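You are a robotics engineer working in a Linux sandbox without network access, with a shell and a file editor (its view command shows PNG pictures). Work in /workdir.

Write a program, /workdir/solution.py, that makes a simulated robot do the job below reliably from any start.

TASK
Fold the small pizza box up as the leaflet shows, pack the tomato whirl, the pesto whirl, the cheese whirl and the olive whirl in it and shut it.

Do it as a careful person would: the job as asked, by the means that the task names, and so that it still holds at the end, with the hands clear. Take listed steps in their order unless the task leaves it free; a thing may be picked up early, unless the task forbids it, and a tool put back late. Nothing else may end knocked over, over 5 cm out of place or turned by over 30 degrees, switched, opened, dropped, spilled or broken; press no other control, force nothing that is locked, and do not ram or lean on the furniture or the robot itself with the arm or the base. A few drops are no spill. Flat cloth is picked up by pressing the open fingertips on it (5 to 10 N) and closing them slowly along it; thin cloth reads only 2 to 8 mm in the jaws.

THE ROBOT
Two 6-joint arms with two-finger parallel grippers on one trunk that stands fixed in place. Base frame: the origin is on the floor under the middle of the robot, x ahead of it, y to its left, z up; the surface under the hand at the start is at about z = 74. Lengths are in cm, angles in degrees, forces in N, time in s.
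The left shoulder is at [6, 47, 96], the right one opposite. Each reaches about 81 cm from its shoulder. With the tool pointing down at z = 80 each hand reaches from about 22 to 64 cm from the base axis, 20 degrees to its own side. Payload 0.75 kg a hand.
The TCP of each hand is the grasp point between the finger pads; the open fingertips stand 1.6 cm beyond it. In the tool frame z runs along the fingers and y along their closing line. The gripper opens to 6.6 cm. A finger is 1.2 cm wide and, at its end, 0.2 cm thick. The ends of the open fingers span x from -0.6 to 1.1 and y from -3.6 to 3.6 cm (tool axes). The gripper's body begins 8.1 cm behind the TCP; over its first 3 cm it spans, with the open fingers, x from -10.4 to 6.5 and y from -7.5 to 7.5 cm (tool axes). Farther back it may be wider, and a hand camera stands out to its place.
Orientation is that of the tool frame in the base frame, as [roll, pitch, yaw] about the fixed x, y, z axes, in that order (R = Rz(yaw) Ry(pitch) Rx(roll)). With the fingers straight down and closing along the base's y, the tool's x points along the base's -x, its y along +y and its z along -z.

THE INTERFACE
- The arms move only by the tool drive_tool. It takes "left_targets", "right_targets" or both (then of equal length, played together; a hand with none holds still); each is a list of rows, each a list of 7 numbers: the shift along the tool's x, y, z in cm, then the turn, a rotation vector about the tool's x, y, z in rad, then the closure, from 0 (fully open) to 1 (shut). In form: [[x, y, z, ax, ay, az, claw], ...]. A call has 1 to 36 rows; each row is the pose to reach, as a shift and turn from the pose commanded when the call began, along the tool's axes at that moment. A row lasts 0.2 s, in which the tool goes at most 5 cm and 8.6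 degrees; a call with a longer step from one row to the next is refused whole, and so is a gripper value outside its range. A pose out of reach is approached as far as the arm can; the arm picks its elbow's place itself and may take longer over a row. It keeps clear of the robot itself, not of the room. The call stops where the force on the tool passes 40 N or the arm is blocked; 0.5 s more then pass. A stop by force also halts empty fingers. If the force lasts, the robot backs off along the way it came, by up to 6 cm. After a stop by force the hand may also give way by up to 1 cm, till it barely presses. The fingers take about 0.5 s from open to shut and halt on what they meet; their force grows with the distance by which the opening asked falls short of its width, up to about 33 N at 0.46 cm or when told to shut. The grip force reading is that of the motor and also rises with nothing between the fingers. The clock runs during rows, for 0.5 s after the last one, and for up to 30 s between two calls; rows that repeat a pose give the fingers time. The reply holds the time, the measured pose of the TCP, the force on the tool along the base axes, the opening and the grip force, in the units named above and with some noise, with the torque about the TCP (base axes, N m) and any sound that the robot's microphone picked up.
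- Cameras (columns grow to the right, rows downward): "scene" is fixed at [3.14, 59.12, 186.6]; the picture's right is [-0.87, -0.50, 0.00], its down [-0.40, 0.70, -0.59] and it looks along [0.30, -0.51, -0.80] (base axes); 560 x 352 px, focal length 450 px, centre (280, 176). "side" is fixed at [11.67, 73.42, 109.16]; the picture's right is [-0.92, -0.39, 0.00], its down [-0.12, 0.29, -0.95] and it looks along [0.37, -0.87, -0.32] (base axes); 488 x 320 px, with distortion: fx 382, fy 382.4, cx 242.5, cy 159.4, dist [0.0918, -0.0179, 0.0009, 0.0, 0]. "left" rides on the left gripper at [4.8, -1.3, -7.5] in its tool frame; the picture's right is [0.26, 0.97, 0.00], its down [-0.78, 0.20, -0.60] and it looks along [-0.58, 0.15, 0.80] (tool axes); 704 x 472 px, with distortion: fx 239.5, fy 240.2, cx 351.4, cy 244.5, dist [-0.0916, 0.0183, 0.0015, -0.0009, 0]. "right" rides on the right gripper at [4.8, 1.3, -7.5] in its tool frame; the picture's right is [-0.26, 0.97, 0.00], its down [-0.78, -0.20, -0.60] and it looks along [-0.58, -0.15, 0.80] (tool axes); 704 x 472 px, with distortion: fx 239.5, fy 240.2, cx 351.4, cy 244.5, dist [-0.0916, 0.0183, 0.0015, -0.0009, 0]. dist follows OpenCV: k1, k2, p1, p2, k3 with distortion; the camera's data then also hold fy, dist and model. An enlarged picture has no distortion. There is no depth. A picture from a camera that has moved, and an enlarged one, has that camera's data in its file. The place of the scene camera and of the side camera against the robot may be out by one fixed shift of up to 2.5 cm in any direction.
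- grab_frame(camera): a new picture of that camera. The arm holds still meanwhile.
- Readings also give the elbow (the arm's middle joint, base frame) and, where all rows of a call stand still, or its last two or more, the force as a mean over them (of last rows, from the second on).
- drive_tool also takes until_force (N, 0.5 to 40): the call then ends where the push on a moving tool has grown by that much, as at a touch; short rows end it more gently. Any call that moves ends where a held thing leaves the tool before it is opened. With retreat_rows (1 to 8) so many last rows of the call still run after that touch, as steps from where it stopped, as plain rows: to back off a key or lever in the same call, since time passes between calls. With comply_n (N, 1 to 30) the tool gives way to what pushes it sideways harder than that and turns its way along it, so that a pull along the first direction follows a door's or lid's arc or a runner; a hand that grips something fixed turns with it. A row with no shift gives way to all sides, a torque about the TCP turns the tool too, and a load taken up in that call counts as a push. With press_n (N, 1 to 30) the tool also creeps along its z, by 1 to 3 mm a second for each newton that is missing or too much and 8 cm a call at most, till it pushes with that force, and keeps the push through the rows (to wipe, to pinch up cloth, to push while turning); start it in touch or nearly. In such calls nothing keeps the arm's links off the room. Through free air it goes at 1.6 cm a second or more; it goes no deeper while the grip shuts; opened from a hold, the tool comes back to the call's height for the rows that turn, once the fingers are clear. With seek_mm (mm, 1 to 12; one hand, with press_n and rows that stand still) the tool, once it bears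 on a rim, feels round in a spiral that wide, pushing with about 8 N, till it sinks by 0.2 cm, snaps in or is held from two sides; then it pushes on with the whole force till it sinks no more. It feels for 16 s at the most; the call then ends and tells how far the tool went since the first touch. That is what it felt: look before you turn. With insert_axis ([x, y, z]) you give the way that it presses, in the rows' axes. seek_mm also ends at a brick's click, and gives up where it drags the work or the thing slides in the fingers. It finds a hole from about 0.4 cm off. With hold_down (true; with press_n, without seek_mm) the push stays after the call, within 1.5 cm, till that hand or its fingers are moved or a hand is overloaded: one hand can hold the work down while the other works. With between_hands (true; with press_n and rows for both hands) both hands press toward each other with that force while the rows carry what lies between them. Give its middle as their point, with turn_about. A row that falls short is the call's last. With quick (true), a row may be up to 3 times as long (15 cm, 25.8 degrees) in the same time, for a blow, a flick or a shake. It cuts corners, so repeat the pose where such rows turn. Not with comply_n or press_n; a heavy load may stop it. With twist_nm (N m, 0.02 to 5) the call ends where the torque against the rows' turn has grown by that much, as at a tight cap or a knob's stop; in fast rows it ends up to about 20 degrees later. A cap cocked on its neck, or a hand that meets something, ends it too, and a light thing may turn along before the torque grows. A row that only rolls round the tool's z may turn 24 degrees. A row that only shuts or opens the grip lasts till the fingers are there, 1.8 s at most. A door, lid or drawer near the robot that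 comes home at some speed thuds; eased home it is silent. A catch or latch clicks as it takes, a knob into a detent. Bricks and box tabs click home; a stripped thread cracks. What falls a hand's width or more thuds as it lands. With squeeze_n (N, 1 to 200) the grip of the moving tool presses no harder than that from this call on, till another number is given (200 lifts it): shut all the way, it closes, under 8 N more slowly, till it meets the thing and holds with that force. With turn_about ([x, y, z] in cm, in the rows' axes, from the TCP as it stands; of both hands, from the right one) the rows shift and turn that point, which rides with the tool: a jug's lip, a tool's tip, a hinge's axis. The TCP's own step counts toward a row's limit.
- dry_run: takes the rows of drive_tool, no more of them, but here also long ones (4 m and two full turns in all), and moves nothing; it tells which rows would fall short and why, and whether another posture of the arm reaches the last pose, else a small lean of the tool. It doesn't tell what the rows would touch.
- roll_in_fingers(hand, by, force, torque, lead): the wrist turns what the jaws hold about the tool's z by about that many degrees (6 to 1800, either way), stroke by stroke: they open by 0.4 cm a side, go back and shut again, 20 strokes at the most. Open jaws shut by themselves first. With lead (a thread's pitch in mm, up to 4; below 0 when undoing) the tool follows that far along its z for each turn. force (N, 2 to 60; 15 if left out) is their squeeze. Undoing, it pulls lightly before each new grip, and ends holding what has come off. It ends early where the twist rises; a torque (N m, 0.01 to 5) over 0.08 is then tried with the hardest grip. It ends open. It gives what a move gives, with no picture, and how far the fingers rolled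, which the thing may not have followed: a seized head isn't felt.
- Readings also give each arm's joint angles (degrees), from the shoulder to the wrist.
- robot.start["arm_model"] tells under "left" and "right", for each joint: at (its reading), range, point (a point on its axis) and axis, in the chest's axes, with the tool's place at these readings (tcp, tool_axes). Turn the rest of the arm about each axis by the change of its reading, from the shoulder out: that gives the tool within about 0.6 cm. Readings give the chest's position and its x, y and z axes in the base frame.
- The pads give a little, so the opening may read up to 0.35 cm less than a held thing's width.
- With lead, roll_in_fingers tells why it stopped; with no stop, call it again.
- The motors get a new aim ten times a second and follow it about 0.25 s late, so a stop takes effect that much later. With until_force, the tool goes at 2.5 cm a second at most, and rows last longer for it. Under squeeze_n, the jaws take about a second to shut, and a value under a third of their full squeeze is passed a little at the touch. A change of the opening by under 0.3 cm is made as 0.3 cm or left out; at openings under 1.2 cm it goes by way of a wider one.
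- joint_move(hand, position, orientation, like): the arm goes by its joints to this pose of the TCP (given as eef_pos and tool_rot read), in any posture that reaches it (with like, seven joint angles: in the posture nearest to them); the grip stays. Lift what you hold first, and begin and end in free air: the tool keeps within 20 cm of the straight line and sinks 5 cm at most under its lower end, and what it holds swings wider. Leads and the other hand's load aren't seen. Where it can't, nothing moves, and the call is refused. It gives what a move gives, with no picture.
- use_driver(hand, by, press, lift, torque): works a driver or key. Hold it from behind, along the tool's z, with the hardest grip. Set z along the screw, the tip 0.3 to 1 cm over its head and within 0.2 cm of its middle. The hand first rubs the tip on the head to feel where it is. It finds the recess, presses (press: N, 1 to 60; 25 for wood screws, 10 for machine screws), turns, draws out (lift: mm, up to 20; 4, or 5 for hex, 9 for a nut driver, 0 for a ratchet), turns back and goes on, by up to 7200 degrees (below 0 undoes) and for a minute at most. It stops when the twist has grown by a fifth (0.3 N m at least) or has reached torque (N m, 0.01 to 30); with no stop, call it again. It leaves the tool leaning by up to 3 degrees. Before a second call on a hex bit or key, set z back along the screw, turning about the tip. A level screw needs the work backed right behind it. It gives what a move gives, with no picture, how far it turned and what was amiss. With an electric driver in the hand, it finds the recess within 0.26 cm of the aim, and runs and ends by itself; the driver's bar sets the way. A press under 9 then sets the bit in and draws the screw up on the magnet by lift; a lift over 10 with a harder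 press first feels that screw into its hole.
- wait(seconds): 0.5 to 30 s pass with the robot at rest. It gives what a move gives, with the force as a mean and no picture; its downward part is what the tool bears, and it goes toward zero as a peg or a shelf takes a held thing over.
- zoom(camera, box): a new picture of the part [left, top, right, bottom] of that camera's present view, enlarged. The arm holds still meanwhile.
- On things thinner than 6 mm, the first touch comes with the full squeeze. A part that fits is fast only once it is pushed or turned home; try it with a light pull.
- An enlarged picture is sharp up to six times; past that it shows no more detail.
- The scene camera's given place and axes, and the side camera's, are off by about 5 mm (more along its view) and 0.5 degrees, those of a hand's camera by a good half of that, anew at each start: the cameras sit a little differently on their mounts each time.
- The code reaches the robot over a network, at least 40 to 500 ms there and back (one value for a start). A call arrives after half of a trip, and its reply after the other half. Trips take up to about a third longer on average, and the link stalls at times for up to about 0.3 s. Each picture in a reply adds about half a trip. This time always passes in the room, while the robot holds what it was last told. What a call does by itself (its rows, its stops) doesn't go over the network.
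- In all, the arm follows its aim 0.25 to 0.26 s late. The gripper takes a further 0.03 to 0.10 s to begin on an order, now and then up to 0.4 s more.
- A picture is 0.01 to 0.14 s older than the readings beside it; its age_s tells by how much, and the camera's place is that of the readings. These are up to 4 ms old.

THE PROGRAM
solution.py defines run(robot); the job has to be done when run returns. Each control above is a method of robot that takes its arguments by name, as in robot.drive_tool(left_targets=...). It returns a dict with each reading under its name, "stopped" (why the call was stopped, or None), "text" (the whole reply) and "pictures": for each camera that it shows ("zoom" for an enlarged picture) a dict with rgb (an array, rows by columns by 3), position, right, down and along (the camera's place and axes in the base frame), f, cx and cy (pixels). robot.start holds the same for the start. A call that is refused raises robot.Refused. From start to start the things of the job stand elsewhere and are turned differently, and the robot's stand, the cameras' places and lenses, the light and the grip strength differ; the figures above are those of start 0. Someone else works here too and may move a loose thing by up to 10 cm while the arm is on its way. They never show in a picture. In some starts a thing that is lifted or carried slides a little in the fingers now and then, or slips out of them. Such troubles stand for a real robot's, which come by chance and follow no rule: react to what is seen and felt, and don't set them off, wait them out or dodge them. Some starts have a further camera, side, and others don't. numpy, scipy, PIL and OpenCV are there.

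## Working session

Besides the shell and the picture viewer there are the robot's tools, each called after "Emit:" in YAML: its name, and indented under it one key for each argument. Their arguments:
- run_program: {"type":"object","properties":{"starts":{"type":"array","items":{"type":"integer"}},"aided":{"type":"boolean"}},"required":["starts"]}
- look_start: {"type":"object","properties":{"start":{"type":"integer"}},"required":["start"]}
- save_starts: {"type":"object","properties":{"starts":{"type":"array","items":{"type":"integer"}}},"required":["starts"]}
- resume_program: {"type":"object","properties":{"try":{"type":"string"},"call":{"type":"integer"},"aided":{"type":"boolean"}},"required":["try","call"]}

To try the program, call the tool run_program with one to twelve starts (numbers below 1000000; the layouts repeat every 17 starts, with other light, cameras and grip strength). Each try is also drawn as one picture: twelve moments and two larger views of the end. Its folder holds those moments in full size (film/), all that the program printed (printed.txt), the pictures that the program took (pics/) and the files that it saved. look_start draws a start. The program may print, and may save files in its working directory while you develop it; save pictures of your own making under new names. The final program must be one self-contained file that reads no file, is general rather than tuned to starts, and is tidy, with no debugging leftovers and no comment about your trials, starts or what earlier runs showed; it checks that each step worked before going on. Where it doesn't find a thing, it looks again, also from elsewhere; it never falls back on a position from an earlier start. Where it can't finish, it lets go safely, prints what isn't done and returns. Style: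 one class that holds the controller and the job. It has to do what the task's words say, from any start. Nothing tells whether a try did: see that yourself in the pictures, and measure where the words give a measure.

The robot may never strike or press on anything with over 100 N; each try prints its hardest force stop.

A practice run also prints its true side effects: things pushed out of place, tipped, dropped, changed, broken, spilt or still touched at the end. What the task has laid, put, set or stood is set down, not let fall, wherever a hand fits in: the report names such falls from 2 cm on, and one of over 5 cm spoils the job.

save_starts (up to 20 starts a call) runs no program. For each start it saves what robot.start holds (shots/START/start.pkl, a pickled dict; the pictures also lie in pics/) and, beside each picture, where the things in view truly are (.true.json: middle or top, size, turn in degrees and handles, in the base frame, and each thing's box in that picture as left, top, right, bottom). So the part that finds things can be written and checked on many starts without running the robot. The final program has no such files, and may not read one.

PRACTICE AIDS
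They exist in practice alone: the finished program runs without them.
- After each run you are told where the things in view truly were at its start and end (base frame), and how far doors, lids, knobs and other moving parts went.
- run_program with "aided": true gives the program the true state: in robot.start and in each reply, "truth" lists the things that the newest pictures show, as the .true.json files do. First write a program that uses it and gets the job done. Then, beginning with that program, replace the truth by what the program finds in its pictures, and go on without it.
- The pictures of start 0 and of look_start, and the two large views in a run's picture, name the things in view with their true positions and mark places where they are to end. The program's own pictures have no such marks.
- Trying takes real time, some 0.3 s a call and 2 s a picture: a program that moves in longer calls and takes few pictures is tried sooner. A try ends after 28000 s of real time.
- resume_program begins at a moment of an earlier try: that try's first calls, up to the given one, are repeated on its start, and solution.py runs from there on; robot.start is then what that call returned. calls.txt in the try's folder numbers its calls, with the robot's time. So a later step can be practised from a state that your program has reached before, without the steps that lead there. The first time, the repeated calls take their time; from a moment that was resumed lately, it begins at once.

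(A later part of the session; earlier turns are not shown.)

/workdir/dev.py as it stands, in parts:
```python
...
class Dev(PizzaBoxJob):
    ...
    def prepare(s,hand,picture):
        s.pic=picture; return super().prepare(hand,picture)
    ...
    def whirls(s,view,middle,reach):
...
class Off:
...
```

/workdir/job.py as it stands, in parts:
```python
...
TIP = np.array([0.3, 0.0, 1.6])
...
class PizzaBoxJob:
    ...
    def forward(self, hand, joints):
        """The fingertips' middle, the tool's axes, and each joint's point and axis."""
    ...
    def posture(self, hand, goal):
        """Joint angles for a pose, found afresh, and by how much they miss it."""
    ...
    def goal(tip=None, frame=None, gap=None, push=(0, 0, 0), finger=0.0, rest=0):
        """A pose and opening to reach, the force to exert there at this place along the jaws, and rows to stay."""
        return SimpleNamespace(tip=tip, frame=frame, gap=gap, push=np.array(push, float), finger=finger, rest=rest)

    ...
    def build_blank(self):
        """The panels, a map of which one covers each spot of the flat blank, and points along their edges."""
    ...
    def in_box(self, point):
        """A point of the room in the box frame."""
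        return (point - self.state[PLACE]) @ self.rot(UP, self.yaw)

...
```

```bash
cd /workdir && sed -n '1,/    def find_mount/p' p3_see.py; sed -n '/    def from_above/,/    def [c-z]/p' p3_see.py; sed -n '/    def find_things/,/    def whirls/p' p3_see.py;  cat runs/086_start42/pics/1127_right.json | tr -d ' \n' | cut -c1-600; cat p0_head.py | sed -n 1,62p
```

```text
    # ------------------------------------------------------------------ seeing

    def take(self, hand):
        """A new picture of a hand's camera. The clearest view of the open fingers tells how the camera sits."""
        arm, picture = self.arms[hand], self.robot.grab_frame(camera=hand)["pictures"][hand]
        if arm.trust < 0.85 and self.opening(hand) > OPEN - 0.2:
            arm.trust, arm.mount = max((arm.trust, arm.mount), self.find_mount(self.prepare(hand, picture)),
                                       key=lambda fit: fit[0])
        return self.prepare(hand, picture)

    def prepare(self, hand, picture):
        """A picture's colours and its camera's place on the tool."""
        joints = self.joints(hand)
        tip, frame = self.forward(hand, joints)[:2]
        axes = Rotation.from_matrix(np.array([picture[key] for key in ("right", "down", "along")]).T).as_matrix()
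        logs = np.log(cv2.GaussianBlur(picture["rgb"].astype(np.float32), (0, 0), 0.7) + 6)
        view = SimpleNamespace(
            hand=hand, joints=joints, rgb=picture["rgb"], gap=self.opening(hand), size=np.array(logs.shape[1::-1]),
            seat=(np.array(picture["position"]) - tip) @ frame + TIP, sight=frame.T @ axes,
            focal=np.array([picture["f"], picture.get("fy") or picture["f"]]),
            centre=np.array([picture["cx"], picture["cy"]], float),
            lens=np.zeros(5) if picture.get("dist") is None else np.array(picture["dist"], float),
            light=logs.mean(2), warm=logs[..., 0] - logs[..., 2])
        arm = self.arms[hand]
        if arm.cast is None:
            arm.cast = np.clip(np.median(view.warm[-60:, np.r_[:90, -90:0]]), -0.15, 0.15)
        view.warm -= arm.cast
        view.card = np.clip((view.warm - np.interp(view.light, np.log([190, 230]), [0.12, 0.03])) / 0.1, 0, 1)
        view.fingers = self.own_fingers(view)
        view.free = 1 - cv2.dilate(self.dark_parts(view) | view.fingers, np.ones((7, 7)))
        view.layers = np.dstack([view.light, view.warm, view.card, view.free]).astype(np.float32)
        return view

    @staticmethod
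    def dark_parts(view):
        """Broad, dark and colourless patches: the arms and the tray."""
        dark = ((np.abs(cv2.blur(view.warm, (3, 3))) < 0.17) & (view.light < np.log(95))).astype(np.uint8)
        dark = cv2.morphologyEx(dark, cv2.MORPH_OPEN, np.ones((3, 3)))
        dark = cv2.morphologyEx(dark, cv2.MORPH_CLOSE, np.ones((5, 5)))
        count, patches = cv2.connectedComponents(dark)
        broad = np.zeros(count, np.uint8)
        broad[np.unique(patches[cv2.morphologyEx(dark, cv2.MORPH_OPEN, np.ones((15, 15))) > 0])] = 1
        return broad[patches]

    def own_fingers(self, view):
        mask = np.zeros(view.light.shape, np.uint8)
        camera = self.on_tool(view, self.arms[view.hand].mount)
        for sign in (1, -1):
            outer, first, second, inner = self.project(view, camera, (FINGER + [0, view.gap / 2, 0]) * [1, sign, 1])
            wedge = [first + 700 * self.unit(outer - first), first, second, second + 700 * self.unit(inner - second)]
            cv2.fillConvexPoly(mask, np.round(wedge).astype(np.int32), 1)
        held = self.arms[view.hand].held
        if held is not None:
            cv2.fillConvexPoly(mask, cv2.convexHull(np.round(self.project(view, camera, held)).astype(np.int32)), 1)
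        return mask

    def on_tool(self, view, mount):
        return view.seat + mount[:3], self.rot(mount[3:]) @ view.sight

    def camera(self, view, state):
        """Where the camera truly was, its axes, and the points and axes of the joints that carried it."""
        tip, frame, points, axes = self.forward(view.hand, view.joints + state[OFFSETS[view.hand]])
        seat, sight = self.on_tool(view, self.arms[view.hand].mount)
        return tip + frame @ (seat - TIP), frame @ sight, points, axes

    @staticmethod
    def project(view, camera, points):
        local = (points - camera[0]) @ camera[1]
        depth = np.maximum(local[..., 2], 0.05)
        x, y = local[..., 0] / depth, local[..., 1] / depth
        k1, k2, p1, p2, k3 = view.lens
        r = np.minimum(x * x + y * y, 6)
        bent = [x * k + 2 * p1 * x * y + p2 * (r + 2 * x * x), y * k + p1 * (r + 2 * y * y) + 2 * p2 * x * y]
        return np.stack(bent, -1) * view.focal + view.centre

    @staticmethod
    def sample(layer, pixels):
        pixels = np.clip(pixels, -9, 9999).astype(np.float32)
        return cv2.remap(layer, pixels[..., 0], pixels[..., 1], cv2.INTER_LINEAR)

    def find_mount(self, view):
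    def from_above(self, view, middle, reach, height, pitch):
        """A picture laid on a level plane: the plane's points, their log colours, and which ones are in view."""
        grid = np.arange(-reach, reach + 0.01, pitch)
        plane = np.stack(np.broadcast_arrays(middle[0] + grid[:, None], middle[1] + grid, height), -1)
        pixels = self.project(view, self.camera(view, self.state), plane)
        logs = np.log(self.sample(cv2.GaussianBlur(view.rgb.astype(np.float32), (0, 0), 0.7), pixels) + 6)
        return plane, logs, self.sample(1.0 - view.fingers, pixels) > 0.99

    def whirls(self, view, middle, reach):
    def find_things(self):
        """Find the blank, the table and the tray."""
        first = self.take("left")
        self.locate(first, reach=27, swing=177)
        self.find_whirls()
        self.find_table([first, self.find_box(177)])
        self.limit = max(self.limit, self.outline()[:, 0].max() + 1)

    def from_above(self, view, middle, reach, height, pitch):
        """A picture laid on a level plane: the plane's points, their log colours, and which ones are in view."""
        grid = np.arange(-reach, reach + 0.01, pitch)
        plane = np.stack(np.broadcast_arrays(middle[0] + grid[:, None], middle[1] + grid, height), -1)
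        pixels = self.project(view, self.camera(view, self.state), plane)
        logs = np.log(self.sample(cv2.GaussianBlur(view.rgb.astype(np.float32), (0, 0), 0.7), pixels) + 6)
        return plane, logs, self.sample(1.0 - view.fingers, pixels) > 0.99

    def whirls(self, view, middle, reach):
{"position":[36.51,-51.92,89.39],"right":[-0.498,0.8631,0.0837],"down":[0.5324,0.2281,0.8152],"along":[0.6845,0.4506,-0.5731],"f":239.5,"cx":351.4,"cy":244.5,"fy":240.2,"dist":[-0.0916,0.0183,0.0015,-0.0009,0],"model":"radial","age_s":0.021}
"""Fold the small pizza box as its leaflet shows, pack the four whirls in it and shut it.

Lengths are in cm, angles in degrees and forces in N. The box frame has its origin under the
middle of the base, x toward the right side wall, y toward the lid and z up.
"""
import re
from contextlib import suppress
from types import SimpleNamespace

import cv2
import numpy as np
from scipy.spatial import ConvexHull
from scipy.spatial.transform import Rotation

HANDS = ("left", "right")
UP = np.array([0.0, 0.0, 1.0])
DOWN = np.diag([-1.0, 1.0, -1.0])

# The gripper and the arm.
OPEN, HAND, REACH = 6.6, 21.6, 58.5
PARKING = {"left": (34, 36, 96), "right": (32, -28, 98)}
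TIP = np.array([0.3, 0.0, 1.6])
FINGER = np.array([[1.56, 1.37, -1.4], [0.99, -0.02, 1.6], [-0.01, -0.03, 1.6], [-1.04, 0.23, -1.4]])
BODY = np.array([[0, 7.5, -8.1], [0, -7.5, -8.1], [6.5, 0, -7], [-10.4, 0, -8.1], [-6, 0, -8.1], [0, 0, -8.1]])
PLATFORM = (18.8, 85.5)
JOINTS = [0, 1, 3, 4, 5, 6]
STICTION = np.array([0.16, 1.08, 0.5, 0.18, 0.28, 0.2])
WEIGHT, WEIGHT_BEHIND = 9.5, 18.4
STIFFNESS = np.array([230.0, 205.0, 300.0, 36.0, 108.0, 36.0])

# The blank: name, parent, a point of the crease, the way out from it, and the right half's outline.
CARD = 0.3
SPINE = [
    ("base", None, (0, 0), (0, 1), [(8.15, -8.65), (8.15, 8.65)]),
    ("front", "base", (0, -8.65), (0, -1), [(8.3, -8.65), (8.3, -13.75)]),
    ("top", "front", (0, -13.75), (0, -1), [(7.9, -13.75), (7.9, -14.5)]),
    ("inner", "top", (0, -14.5), (0, -1),
     [(7.9, -14.5), (7.6, -19.5), (6.2, -19.5), (6.1, -19.8), (2.9, -19.8), (2.8, -19.5)]),
    ("back", "base", (0, 8.65), (0, 1), [(8.15, 8.65), (8.15, 13.75)]),
    ("lid", "back", (0, 13.75), (0, 1), [(7.7, 13.75), (7.7, 14.35), (7.7, 29.3), (7.7, 30.05)]),
    ("flap", "lid", (0, 30.05), (0, 1), [(7.15, 30.05), (6.05, 34.35)]),
]
PAIRS = [
    ("side", "base", (8.15, 0), (1, 0), [(8.15, -8.33), (13.25, -8.33), (13.25, 8.33), (8.15, 8.33)]),
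    ("front ear", "side", (10.8, -8.33), (0, -1),
     [(8.44, -8.33), (13.1, -8.33), (13.1, -12.4), (12.1, -14.35), (8.44, -14.35)]),
    ("back ear", "side", (10.8, 8.33), (0, 1),
     [(8.44, 8.33), (13.1, 8.33), (13.1, 12.15), (12.1, 14.15), (8.44, 14.15)]),
    ("wing", "lid", (7.7, 22), (1, 0),
     [(7.7, 14.35), (8.7, 14.6), (9.6, 15.35), (10.8, 16.8), (12, 19.1), (12, 27.75), (7.7, 29.3)]),
]
SLOT = [(2.65, -8.33), (6.35, -8.33), (6.35, -7.87), (2.65, -7.87)]
SIDES = {"right": 1, "left": -1}

# The strip that becomes the front wall, and its shapes: flat, curled, raised, half up, sprung open and rolled in.
STRIP = ("front", "top", "inner")
SHAPES = [dict(zip(STRIP, angles)) for angles in
          ((0, 0, 0), (0, 1, 13), (15, 2, 15), (30, 4, 18), (42, 4, 18), (50, 48, 22), (51, 42, 62), (90, 85, 95))]

# The shapes of the back wall and the lid: laid back, sprung open, ajar and shut.
LIDS = [dict(back=30, lid=0), dict(back=48, lid=15), dict(back=53, lid=35), dict(back=53, lid=55, flap=70),
        dict(back=88, lid=80, flap=95), dict(back=90, lid=92, flap=88)]
```

```bash
cd /workdir && sed -n '62,113p' p0_head.py; sed -n '/    def inverse/,/    def lead/p' p1_arm.py
```

```text
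        dict(back=88, lid=80, flap=95), dict(back=90, lid=92, flap=88)]

# The whirls, the height at which the tray bears them, their places in the box and the way in.
WHIRL_RADIUS, WHIRL_HEIGHT, TRAY = 2.6, 2.2, 0.4
PLACES = [(2.3, 2.5), (-3.9, 2.5), (2.3, -3.7), (-3.9, -3.7)]
ENTRY = -135

# What is estimated: each arm's joint offsets, the box's place and turn, and the angle of each crease.
OFFSETS = {"left": slice(0, 6), "right": slice(6, 12)}
PLACE, TURN, FOLDS = slice(12, 15), slice(15, 18), slice(18, 33)


class Stuck(Exception):
    """A step could not be done."""


class PizzaBoxJob:
    def __init__(self, robot):
        self.robot = robot
        self.reading = robot.start
        self.table, self.loose, self.limit, self.clicks = None, None, 60.5, 0
        self.random = np.random.default_rng(0)
        self.state = np.zeros(FOLDS.stop)
        self.state[PLACE], self.state[TURN] = (40, 10, 74), (0, 0, 180)
        self.spread = np.diag(np.r_[[1.5, 1.5, 1.5, 2.5, 3, 3.5] * 2, 30, 30, 0.3, 0.1, 0.1, 90, [0.2] * 15] ** 2)
        self.build_blank()
        self.arms = {hand: self.build_arm(hand) for hand in HANDS}
        for hand in HANDS:
            self.resume(hand)

    # ------------------------------------------------------------------ geometry

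    @staticmethod
    def rot(axis, degrees=1.0):
        return cv2.Rodrigues(np.radians(np.asarray(axis, float) * degrees))[0]

    @staticmethod
    def rotvec(matrix):
        return Rotation.from_matrix(matrix).as_rotvec(degrees=True)

    @staticmethod
    def unit(vector):
        return vector / (np.linalg.norm(vector, axis=-1, keepdims=True) + 1e-9)

    @staticmethod
    def wrap(degrees):
        return (degrees + 180) % 360 - 180

    def pointing(self, yaw, lean=0.0, toward=0.0):
        """Fingers down and turned by yaw, then leant so that the tips point toward an azimuth."""
        return self.rot(self.rot(UP, toward) @ [0, -1, 0], lean) @ self.rot(UP, yaw) @ DOWN

    def inverse(self, hand, tip, frame, seed, margin=0.0):
        """The joint readings at which the hand truly has this pose, and by how much they miss it."""
        low, high = self.arms[hand].limits
        offsets, joints, frame = self.state[OFFSETS[hand]], np.array(seed, float), self.eased(hand, tip, frame)
        for _ in range(40):
            at, axes_now, points, axes = self.forward(hand, joints + offsets)
            error = np.r_[tip - at, 0.35 * self.rotvec(frame @ axes_now.T)]
            if np.abs(error).max() < 2e-3:
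                break
            slope = np.c_[np.radians(np.cross(axes, at - points)), 0.35 * axes].T
            step = slope.T @ np.linalg.solve(slope @ slope.T + 1e-4 * np.eye(6), error)
            joints = np.clip(joints + step * min(1, 17 / np.abs(step).max()), low + margin, high - margin)
        return joints, np.linalg.norm(error)

    def posture(self, hand, goal):
        """Joint angles for a pose, found afresh, and by how much they miss it."""
        arm = self.arms[hand]
        seed = np.array([0.0, 20, 70, 0, 85, 0])
        bearing = [np.degrees(np.arctan2(*(point - arm.points[0])[1::-1]))
                   for point in (self.forward(hand, seed)[0], goal.tip - HAND * goal.frame[:, 2])]
        seed[0] = np.sign(arm.axes[0, 2]) * self.wrap(bearing[1] - bearing[0])
        return min((self.inverse(hand, goal.tip, goal.frame, seed + [0, 0, 0, 0, 0, roll], 3) for roll in (0, 110, -110)),
                   key=lambda found: round(found[1], 1))

    def strain(self, hand, goals):
        """How awkward a path is: the worst miss, and else how near the wrist comes to the end of its roll."""
        joints, worst = self.posture(hand, goals[0])[0], 0
        for goal in goals:
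            joints, miss = self.inverse(hand, goal.tip, goal.frame, joints, 3)
            worst = max(worst, 100 * miss + abs(joints[5]))
        return worst

    def pose(self, hand):
        """Where the fingertips' middle and the tool's axes truly are."""
        return self.forward(hand, self.joints(hand) + self.state[OFFSETS[hand]])[:2]

    def opening(self, hand):
        return self.reading[hand + "_opening"]

    @staticmethod
    def goal(tip=None, frame=None, gap=None, push=(0, 0, 0), finger=0.0, rest=0):
        """A pose and opening to reach, the force to exert there at this place along the jaws, and rows to stay."""
        return SimpleNamespace(tip=tip, frame=frame, gap=gap, push=np.array(push, float), finger=finger, rest=rest)

    def lead(self, hand, joints, wrench=np.zeros(6)):
```

```bash
cd /workdir && cat > wv.py <<'E'
from dev import *
import json,glob
def views(run):
    """whirl views of the pack step, rebuilt from the saved pictures"""
    d=Dev(Off(7)); d.dump=False; d.__dict__.update(pickle.load(open(f'runs/{run}/s10.pkl','rb'))); d.build_blank()
    pk=[f for f in sorted(glob.glob(f'runs/{run}/v*.pk'))]
    for f in pk[::-1]:
        pri,shapes,k,rd,hand,arms,T,pic=pickle.load(open(f,'rb'))
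        if hand=='right': break
    d.reading=rd; v0=PizzaBoxJob.prepare(d,'right',{**pic,'rgb':cv2.imdecode(pic['rgb'],1)})
    calls=[l.split() for l in open(f'runs/{run}/calls.txt')]; grabs=[int(c[0]) for c in calls if c[-1]=='grab_frame']
    pics=sorted([f for f in glob.glob(f'runs/{run}/pics/*.json') if 'true' not in f and int(f.split('/')[-1].split('_')[0])>0],key=lambda f:int(f.split('/')[-1].split('_')[0]))
    s9=pickle.load(open(f'runs/{run}/s9.pkl','rb'))
    for n,f in zip(grabs,pics):
        if n<=s9['calls'] or n>d.calls or 'right' not in f: continue
        p=json.load(open(f)); p['rgb']=cv2.imread(f[:-4]+'png')[:,:,::-1]
        ax=Rotation.from_matrix(np.array([p[k] for k in('right','down','along')]).T).as_matrix(); fr=ax@v0.sight.T; tip=np.array(p['position'])-fr@(v0.seat-TIP)
        off=d.state[6:12].copy(); d.state[6:12]=0; q=d.posture('right',d.goal(tip,fr))[0]; d.state[6:12]=off
        d.joints=lambda h,q=q:q; d.opening=lambda h:6.6
        yield d,n,PizzaBoxJob.prepare(d,'right',p),d.forward('right',q+off)[0]
if __name__=='__main__':
  for run in sys.argv[1:]:
    print(run)
    for d,n,v,tip in views(run):
        if tip[2]>90 or abs(d.in_box(tip)[1])<20: continue
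        z=d.state[14]; o=[]
        for h in (-1.2,0,1.15,2.3,3.4):
            d.state[14]=z+h; W=PizzaBoxJob.whirls(d,v,tip,8); d.state[14]=z
            w=min(W,key=lambda w:np.linalg.norm((w.top-tip)[:2])) if W else None
            o.append(f"{w.score:.2f}({(w.top-tip)[0]:.1f},{(w.top-tip)[1]:.1f})" if w else '-')
        print(' ',n,' '.join(o))
E
python3 wv.py 086_start42 086_start2 086_start5 086_start13 086_start40 086_start41 2>&1 | tail -50
```

```text
086_start42
  962 1.04(0.1,0.0) 1.00(-0.4,-0.1) 0.86(-0.7,-0.2) 0.70(-1.0,-0.1) 0.57(-1.5,-0.2)
  983 0.97(0.5,0.0) 0.95(-0.1,-0.2) 0.85(-0.6,-0.4) 0.70(-1.0,-1.0) 0.60(-1.6,-1.3)
  1007 1.07(0.6,0.3) 1.06(0.0,0.1) 0.94(-0.4,-0.1) 0.82(-0.8,-0.0) 0.74(-1.2,-0.1)
  1029 0.94(0.5,0.2) 0.95(-0.1,0.0) 0.87(-0.5,-0.1) 0.70(-1.1,-0.0) 0.60(-1.5,-0.1)
  1057 0.91(1.2,1.5) 0.92(0.5,1.1) 0.89(-0.1,0.4) 0.84(-0.8,-0.3) 0.80(-1.7,-0.8)
  1079 0.93(1.5,1.1) 0.95(0.8,0.7) 0.93(0.3,0.1) 0.90(-0.6,-0.6) 0.84(-1.2,-1.1)
086_start2
  630 1.01(0.4,0.3) 1.00(-0.3,0.3) 0.89(-0.9,0.5) 0.75(-1.3,0.8) 0.59(-1.6,0.9)
  648 1.01(0.2,-0.1) 0.98(-0.5,-0.5) 0.91(-1.2,-0.7) 0.75(-1.8,-0.9) 0.67(6.1,0.4)
  661 1.00(0.7,0.2) 0.94(-0.2,0.1) 0.86(-1.1,0.1) 0.73(-1.8,0.2) 0.62(3.1,-1.8)
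  681 0.99(0.6,0.3) 1.00(-0.2,-0.2) 0.93(-0.9,-0.6) 0.81(-1.2,-1.1) 0.66(-1.7,-1.3)
  696 1.01(0.8,0.0) 1.01(-0.0,-0.4) 0.91(-0.8,-0.8) 0.73(-1.0,-1.2) 0.60(-1.7,-1.5)
  714 0.81(0.7,0.6) 0.79(-0.3,-0.4) 0.70(-1.0,-1.2) - -
086_start5
  850 1.06(0.5,-0.1) 1.05(-0.1,-0.1) 0.96(-0.6,0.1) 0.80(-1.0,0.3) 0.67(-1.2,0.5)
  870 1.04(0.3,-0.0) 1.04(-0.3,-0.3) 0.97(-0.8,-0.5) 0.82(-1.3,-0.5) 0.65(-1.9,-1.0)
  888 1.10(0.7,0.2) 1.11(0.0,-0.2) 1.02(-0.6,-0.5) 0.88(-1.0,-0.8) 0.77(-1.3,-0.9)
  905 0.88(0.5,0.6) 0.89(-0.2,-0.0) 0.83(-0.9,-0.5) 0.70(-1.2,-1.2) -
086_start13
  896 1.05(0.2,0.2) 1.03(-0.3,0.3) 0.90(-0.8,0.4) 0.73(-1.1,0.6) 0.55(-1.2,0.7)
  916 1.05(0.6,0.1) 1.03(0.0,-0.1) 0.92(-0.5,-0.2) 0.72(-1.0,-0.6) 0.57(-1.2,-1.2)
  937 1.10(0.5,0.0) 1.09(-0.1,-0.3) 0.97(-0.6,-0.6) 0.84(-0.9,-0.9) 0.74(-1.3,-1.0)
  957 0.90(0.6,-0.2) 0.90(-0.2,-0.7) 0.80(-0.8,-1.1) 0.64(-1.2,-1.9) -
086_start40
  638 1.04(0.1,0.2) 0.99(-0.3,0.4) 0.89(-0.6,0.6) 0.71(-0.9,0.8) 0.58(-1.2,1.2)
  658 0.99(0.4,0.3) 0.96(-0.2,0.0) 0.86(-0.7,-0.2) 0.71(-1.2,-0.9) 0.61(-1.9,-1.2)
  676 1.02(0.6,0.6) 1.02(0.1,-0.0) 0.90(-0.2,-0.5) 0.80(-0.5,-0.9) 0.71(-0.6,-1.4)
  695 0.83(0.7,1.0) 0.83(-0.2,0.5) 0.75(-0.7,-0.4) 0.71(-1.4,-0.8) 0.57(-2.0,-1.3)
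  709 0.83(0.4,0.8) 0.84(-0.6,0.3) 0.75(-1.2,-0.1) 0.64(-1.7,-1.0) -
  723 0.84(0.9,1.0) 0.84(-0.1,0.4) 0.78(-0.7,-0.0) 0.64(-1.2,-0.6) -
086_start41
  799 1.14(0.4,0.0) 1.11(-0.1,0.1) 1.02(-0.6,0.1) 0.86(-1.0,0.1) 0.70(-1.4,0.4)
  817 1.07(0.1,0.1) 1.07(-0.5,-0.2) 1.00(-0.9,-0.5) 0.85(-1.3,-0.6) 0.70(-1.9,-1.2)
  836 1.10(0.6,-0.1) 1.10(-0.2,-0.5) 1.03(-0.7,-0.7) 0.91(-1.2,-0.8) 0.78(-1.5,-1.2)
  856 0.90(0.3,0.0) 0.92(-0.3,-0.4) 0.85(-0.9,-0.8) 0.74(-1.1,-1.5) 0.59(-1.5,-2.0)
```

```bash
cd /workdir && cat p2_box.py; sed -n '/    def slack/,/    def job(/p' p4_job.py; sed -n '/    def eased/,/    def inverse/p' p1_arm.py
```

```text
    # ------------------------------------------------------------------ the box

    def build_blank(self):
        """The panels, a map of which one covers each spot of the flat blank, and points along their edges."""
        panels = [(name, parent, crease, out, np.array(half + [(-x, y) for x, y in half[::-1]], float))
                  for name, parent, crease, out, half in SPINE]
        for side, sign in SIDES.items():
            flip = np.array([sign, 1.0])
            panels += [(f"{side} {name}", f"{side} side" if parent == "side" else parent, flip * crease, flip * out,
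                        flip * outline) for name, parent, crease, out, outline in PAIRS]
        self.index = {panel[0]: i for i, panel in enumerate(panels)}
        self.parent = [self.index.get(panel[1], -1) for panel in panels]
        self.crease = np.array([[*panel[2], CARD / 2] for panel in panels])
        self.outward = np.array([[*panel[3], 0.0] for panel in panels])
        self.hinge = np.cross(self.outward, UP)
        self.carried = np.zeros((len(panels), len(panels)), bool)
        self.sheet = np.full((1200, 600), -1, np.int16)
        for i, panel in enumerate(panels):
            cv2.fillPoly(self.sheet, [np.round((panel[4] + [15, 22]) * 320).astype(np.int32)], i, shift=4)
            if i:
                self.carried[i] = self.carried[self.parent[i]]
                self.carried[i, i] = True
        loops = [(i, panel[4], 1) for i, panel in enumerate(panels)]
        loops += [(0, np.array(SLOT) * [sign, 1], -1) for sign in SIDES.values()]
        rows = []
        for i, corners, solid in loops:
            following = np.roll(corners, -1, 0)
            way = solid * np.sign(np.sum(corners[:, 0] * following[:, 1] - corners[:, 1] * following[:, 0]))
            for start, end in zip(corners, following):
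                length, along = np.linalg.norm(end - start), self.unit(end - start)
                out, count = way * np.array([along[1], -along[0]]), round(length / 0.7)
                for k in range(count):
                    point = start + (k + 0.5) / count * (end - start)
                    other = self.panel_at(point + 0.08 * out)
                    fold = -1 if other < 0 else other if self.parent[other] == i else i if self.parent[i] == other else -1
                    rows.append([i, fold, *point, 0, *along, 0, *out, 0, length / count])
        rows = np.array(rows)
        self.rim = SimpleNamespace(panel=rows[:, 0].astype(int), fold=rows[:, 1].astype(int), point=rows[:, 2:5],
                                   along=rows[:, 5:8], out=rows[:, 8:11], length=rows[:, 11])

    def panel_at(self, flat):
        cell = np.clip(np.round((flat[..., :2] + [15, 22]) * 20), 0, [599, 1199]).astype(int)
        return self.sheet[cell[..., 1], cell[..., 0]]

    def panel_frames(self, state):
        """The turn and shift that take each panel from the flat blank to its place in the room."""
        roll, pitch, yaw = state[TURN]
        turns, shifts = [self.rot([roll, pitch, 0]) @ self.rot(UP, yaw)], [state[PLACE]]
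        for i, angle in list(enumerate(state[FOLDS]))[1:]:
            parent = self.parent[i]
            turns.append(turns[parent] @ self.rot(self.hinge[i], angle))
            shifts.append(shifts[parent] + (turns[parent] - turns[i]) @ self.crease[i])
        return np.array(turns), np.array(shifts)

    def outline(self):
        """Points along the edges of all panels, in the room."""
        turns, shifts = self.panel_frames(self.state)
        return np.einsum("nij,nj->ni", turns[self.rim.panel], self.rim.point) + shifts[self.rim.panel]

    @property
    def yaw(self):
        return self.state[TURN][2]

    def way(self, x, y, z=0.0):
        """A direction of the box frame in the room."""
        return self.rot(UP, self.yaw) @ [x, y, z]

    def spot(self, x, y, z=0.0):
        """A point of the box frame in the room."""
        return self.state[PLACE] + self.way(x, y, z)

    def in_box(self, point):
        """A point of the room in the box frame."""
        return (point - self.state[PLACE]) @ self.rot(UP, self.yaw)

    def placed(self, name, flat, angles=()):
        """Where a point of a panel is, and how the panel is turned, were these creases at these angles."""
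        state = self.state.copy()
        for crease, angle in dict(angles).items():
            state[FOLDS.start + self.index[crease]] = angle
        turns, shifts = self.panel_frames(state)
        turn = turns[self.index[name]]
        return turn @ [*flat, CARD / 2] + shifts[self.index[name]], turn

    def angle(self, *names):
        return sum(self.state[FOLDS][self.index[name]] for name in names)

    def expect(self, name, angle, doubt):
        """Forget what was seen of a crease."""
        i = FOLDS.start + self.index[name]
        self.state[i] = angle
        self.spread[i], self.spread[:, i] = 0, 0
        self.spread[i, i] = doubt ** 2

    def disturb(self, shift=1.0, turn=4.0, folds=0.7):
        """Allow for the box having been touched."""
        folds = folds * np.where(self.state[FOLDS][1:] > 5, 1, 0.2)
        self.spread += np.diag(np.r_[np.zeros(12), shift, shift, 0, 0, 0, turn, 0, folds] ** 2)

    def slack(self, places, work):
        """For each place of the box, the least room that it and these poses of the hands have to spare."""
        card, level = self.carried_to(places, self.outline()[::6]), self.state[PLACE][2]
        borne = [self.spot(x, y) for x in (-6, 6) for y in (-6, 6)]
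        margins = [self.limit - card[..., 0], self.off_whirls(card) - np.where(card[..., 2] > level + 8, 9, 7)]
        for hand, goals in work.items():
            body = self.carried_to(places, np.vstack([goal.tip + (BODY - TIP) @ goal.frame.T for goal in goals]))
            wrists = self.carried_to(places, [goal.tip - HAND * goal.frame[:, 2] for goal in goals])
            reach = np.linalg.norm(wrists - self.arms[hand].points[1], axis=2)
            margins += [REACH - reach, reach - 28, (body[..., ::2] - PLATFORM).max(2),
                        np.where(body[..., 2] < level + 4, 2 * (self.off_whirls(body) - 6.5), 9)]
            borne += [goal.tip + goal.finger * goal.frame[:, 1] for goal in goals if goal.push.any()]
        beyond = self.carried_to(places, borne)[..., :2] @ self.table[:, :2].T + self.table[:, 2]
        return np.hstack(margins + [-1 - beyond.max(2)]).min(1)

    def walls(self):
        """The walls that stand, so that the box can be taken by them."""
        return [wall for wall in ("front", "right side", "left side") if self.angle(wall) > 60]

    def arrange(self, home, **work):
        """Move the box, if need be, to where the hands can take up these poses; an idle hand is parked."""
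        yaws = np.arange(156, 235, 6) if self.walls() else self.yaw
        grid = np.stack(np.meshgrid(np.arange(28, 49), np.arange(0, 27), yaws), -1).reshape(-1, 3)
        places = np.vstack([[*self.state[PLACE][:2], self.yaw], grid])
        scores = (np.minimum(self.slack(places, work), 2) - 0.1 * np.linalg.norm(places[:, :2] - home, axis=1)
                  - 0.06 * np.abs(self.wrap(places[:, 2] - 180)))
        best = places[scores.argmax()]
        if scores[0] < scores.max() - 1 and not self.is_at(best):
            self.park("right")
            self.bring(best)
        for hand in HANDS:
            if hand not in work:
                self.park(hand)

    def is_at(self, place):
        turned = abs(self.wrap(place[2] - self.yaw)) > 5 and self.walls()
        return np.linalg.norm(place[:2] - self.state[PLACE][:2]) < 1.5 and not turned

    def bring(self, place):
        """Slide the box to a place (x, y, yaw): by a wall if one stands, else under the fingertips."""
        ends = np.array([[*self.state[PLACE][:2], self.yaw], place])
        wall = max(self.walls(), default=None,
                   key=lambda wall: min(self.slack(ends, {"left": [self.on_wall(wall, 0)]}).sum(), 0) + (wall == "front"))
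        for _ in range(2 if wall else 7):
            self.hover("left", lambda: self.on_wall(wall, OPEN, 12) if wall else self.on_base(8))
            if self.is_at(place):
                return
            shift = np.r_[place[:2] - self.state[PLACE][:2], 0]
            if wall:
                self.pull(wall, shift, self.wrap(place[2] - self.yaw))
            else:
                self.drag(shift * min(1.4, 8 / np.linalg.norm(shift)))
        self.look("left")

    def on_base(self, height, press=0.0):
        return self.goal(self.spot(0, 0, height), self.pointing(self.facing("left")), OPEN, -press * UP)

    def drag(self, shift):
        """Press the left fingertips on the base and slide it; it follows them only in part."""
        self.settle("left", self.on_base(1.2))
        self.go("left", self.on_base(CARD), self.on_base(CARD, 10), step=0.5)
        self.state[PLACE] += shift
        self.move("left", self.on_base(CARD, 10), step=0.7)
        self.lift("left", 8)
        self.state[PLACE] -= 0.35 * shift
        self.disturb(0.5 + 0.2 * np.linalg.norm(shift), 3)

    def on_wall(self, wall, gap, height=2.5):
        """The left hand's jaws round the finished front wall or a side wall."""
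        if wall == "front":
            return self.goal(self.spot(0, -8.28, height), self.pointing(self.yaw + 180), gap)
        out = SIDES[wall.split()[0]] * (8.15 + 3 / np.tan(np.radians(self.angle(wall))))
        return self.goal(self.spot(out, -2, height), self.pointing(self.facing("left")), gap)

    def pull(self, wall, shift, turn):
        """Take a wall in the left hand's jaws and slide the box by it."""
        self.settle("left", self.on_wall(wall, 3.5, 6.5))
        self.go("left", self.on_wall(wall, 3.5), step=1)
        self.go("left", self.goal(gap=0), hold=4, squeeze_n=10)
        goals = []
        for _ in range(6):
            self.state[PLACE] += shift / 6
            self.state[TURN] += turn / 6 * UP
            goals.append(self.on_wall(wall, 0))
        self.disturb(0.5 + 0.05 * np.linalg.norm(shift), 3 + 0.1 * abs(turn))
        self.go("left", *goals, step=1, turn=3, hold=2)
        self.go("left", self.on_wall(wall, 3.5), self.goal(rest=2), self.on_wall(wall, OPEN, 12), squeeze_n=200)

    def pinning(self, hand, y, height=CARD, press=0.0, rest=0):
        frame = self.pointing(self.yaw + 90, 30, self.facing(hand))
        return self.goal(self.spot(0, y, height), frame, OPEN, -press * UP, rest=rest)

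    def pin(self, hand, y):
        """Hold the blank down on its middle line with the open fingertips."""
        self.hover(hand, lambda: self.pinning(hand, y, 10))
        self.settle(hand, self.pinning(hand, y, 1.5))
        self.go(hand, self.pinning(hand, y, press=1, rest=2), self.pinning(hand, y, press=12), step=0.5)

    # ------------------------------------------------------------------ sides, wings and flap

    @staticmethod
    def job(hand, panel, at, outer, width=0.0):
    def eased(self, hand, tip, frame):
        """The tool's axes, leant about the fingertips as far as it takes to keep the wrist in reach."""
        line = tip - self.arms[hand].points[1]
        length = np.linalg.norm(line)
        most = np.arccos(np.clip((length ** 2 + HAND ** 2 - REACH ** 2) / (2 * length * HAND), -1, 1))
        lean = np.degrees(np.arccos(frame[:, 2] @ line / length) - most)
        return self.rot(self.unit(np.cross(frame[:, 2], line)), max(lean, 0)) @ frame

    def inverse(self, hand, tip, frame, seed, margin=0.0):
```

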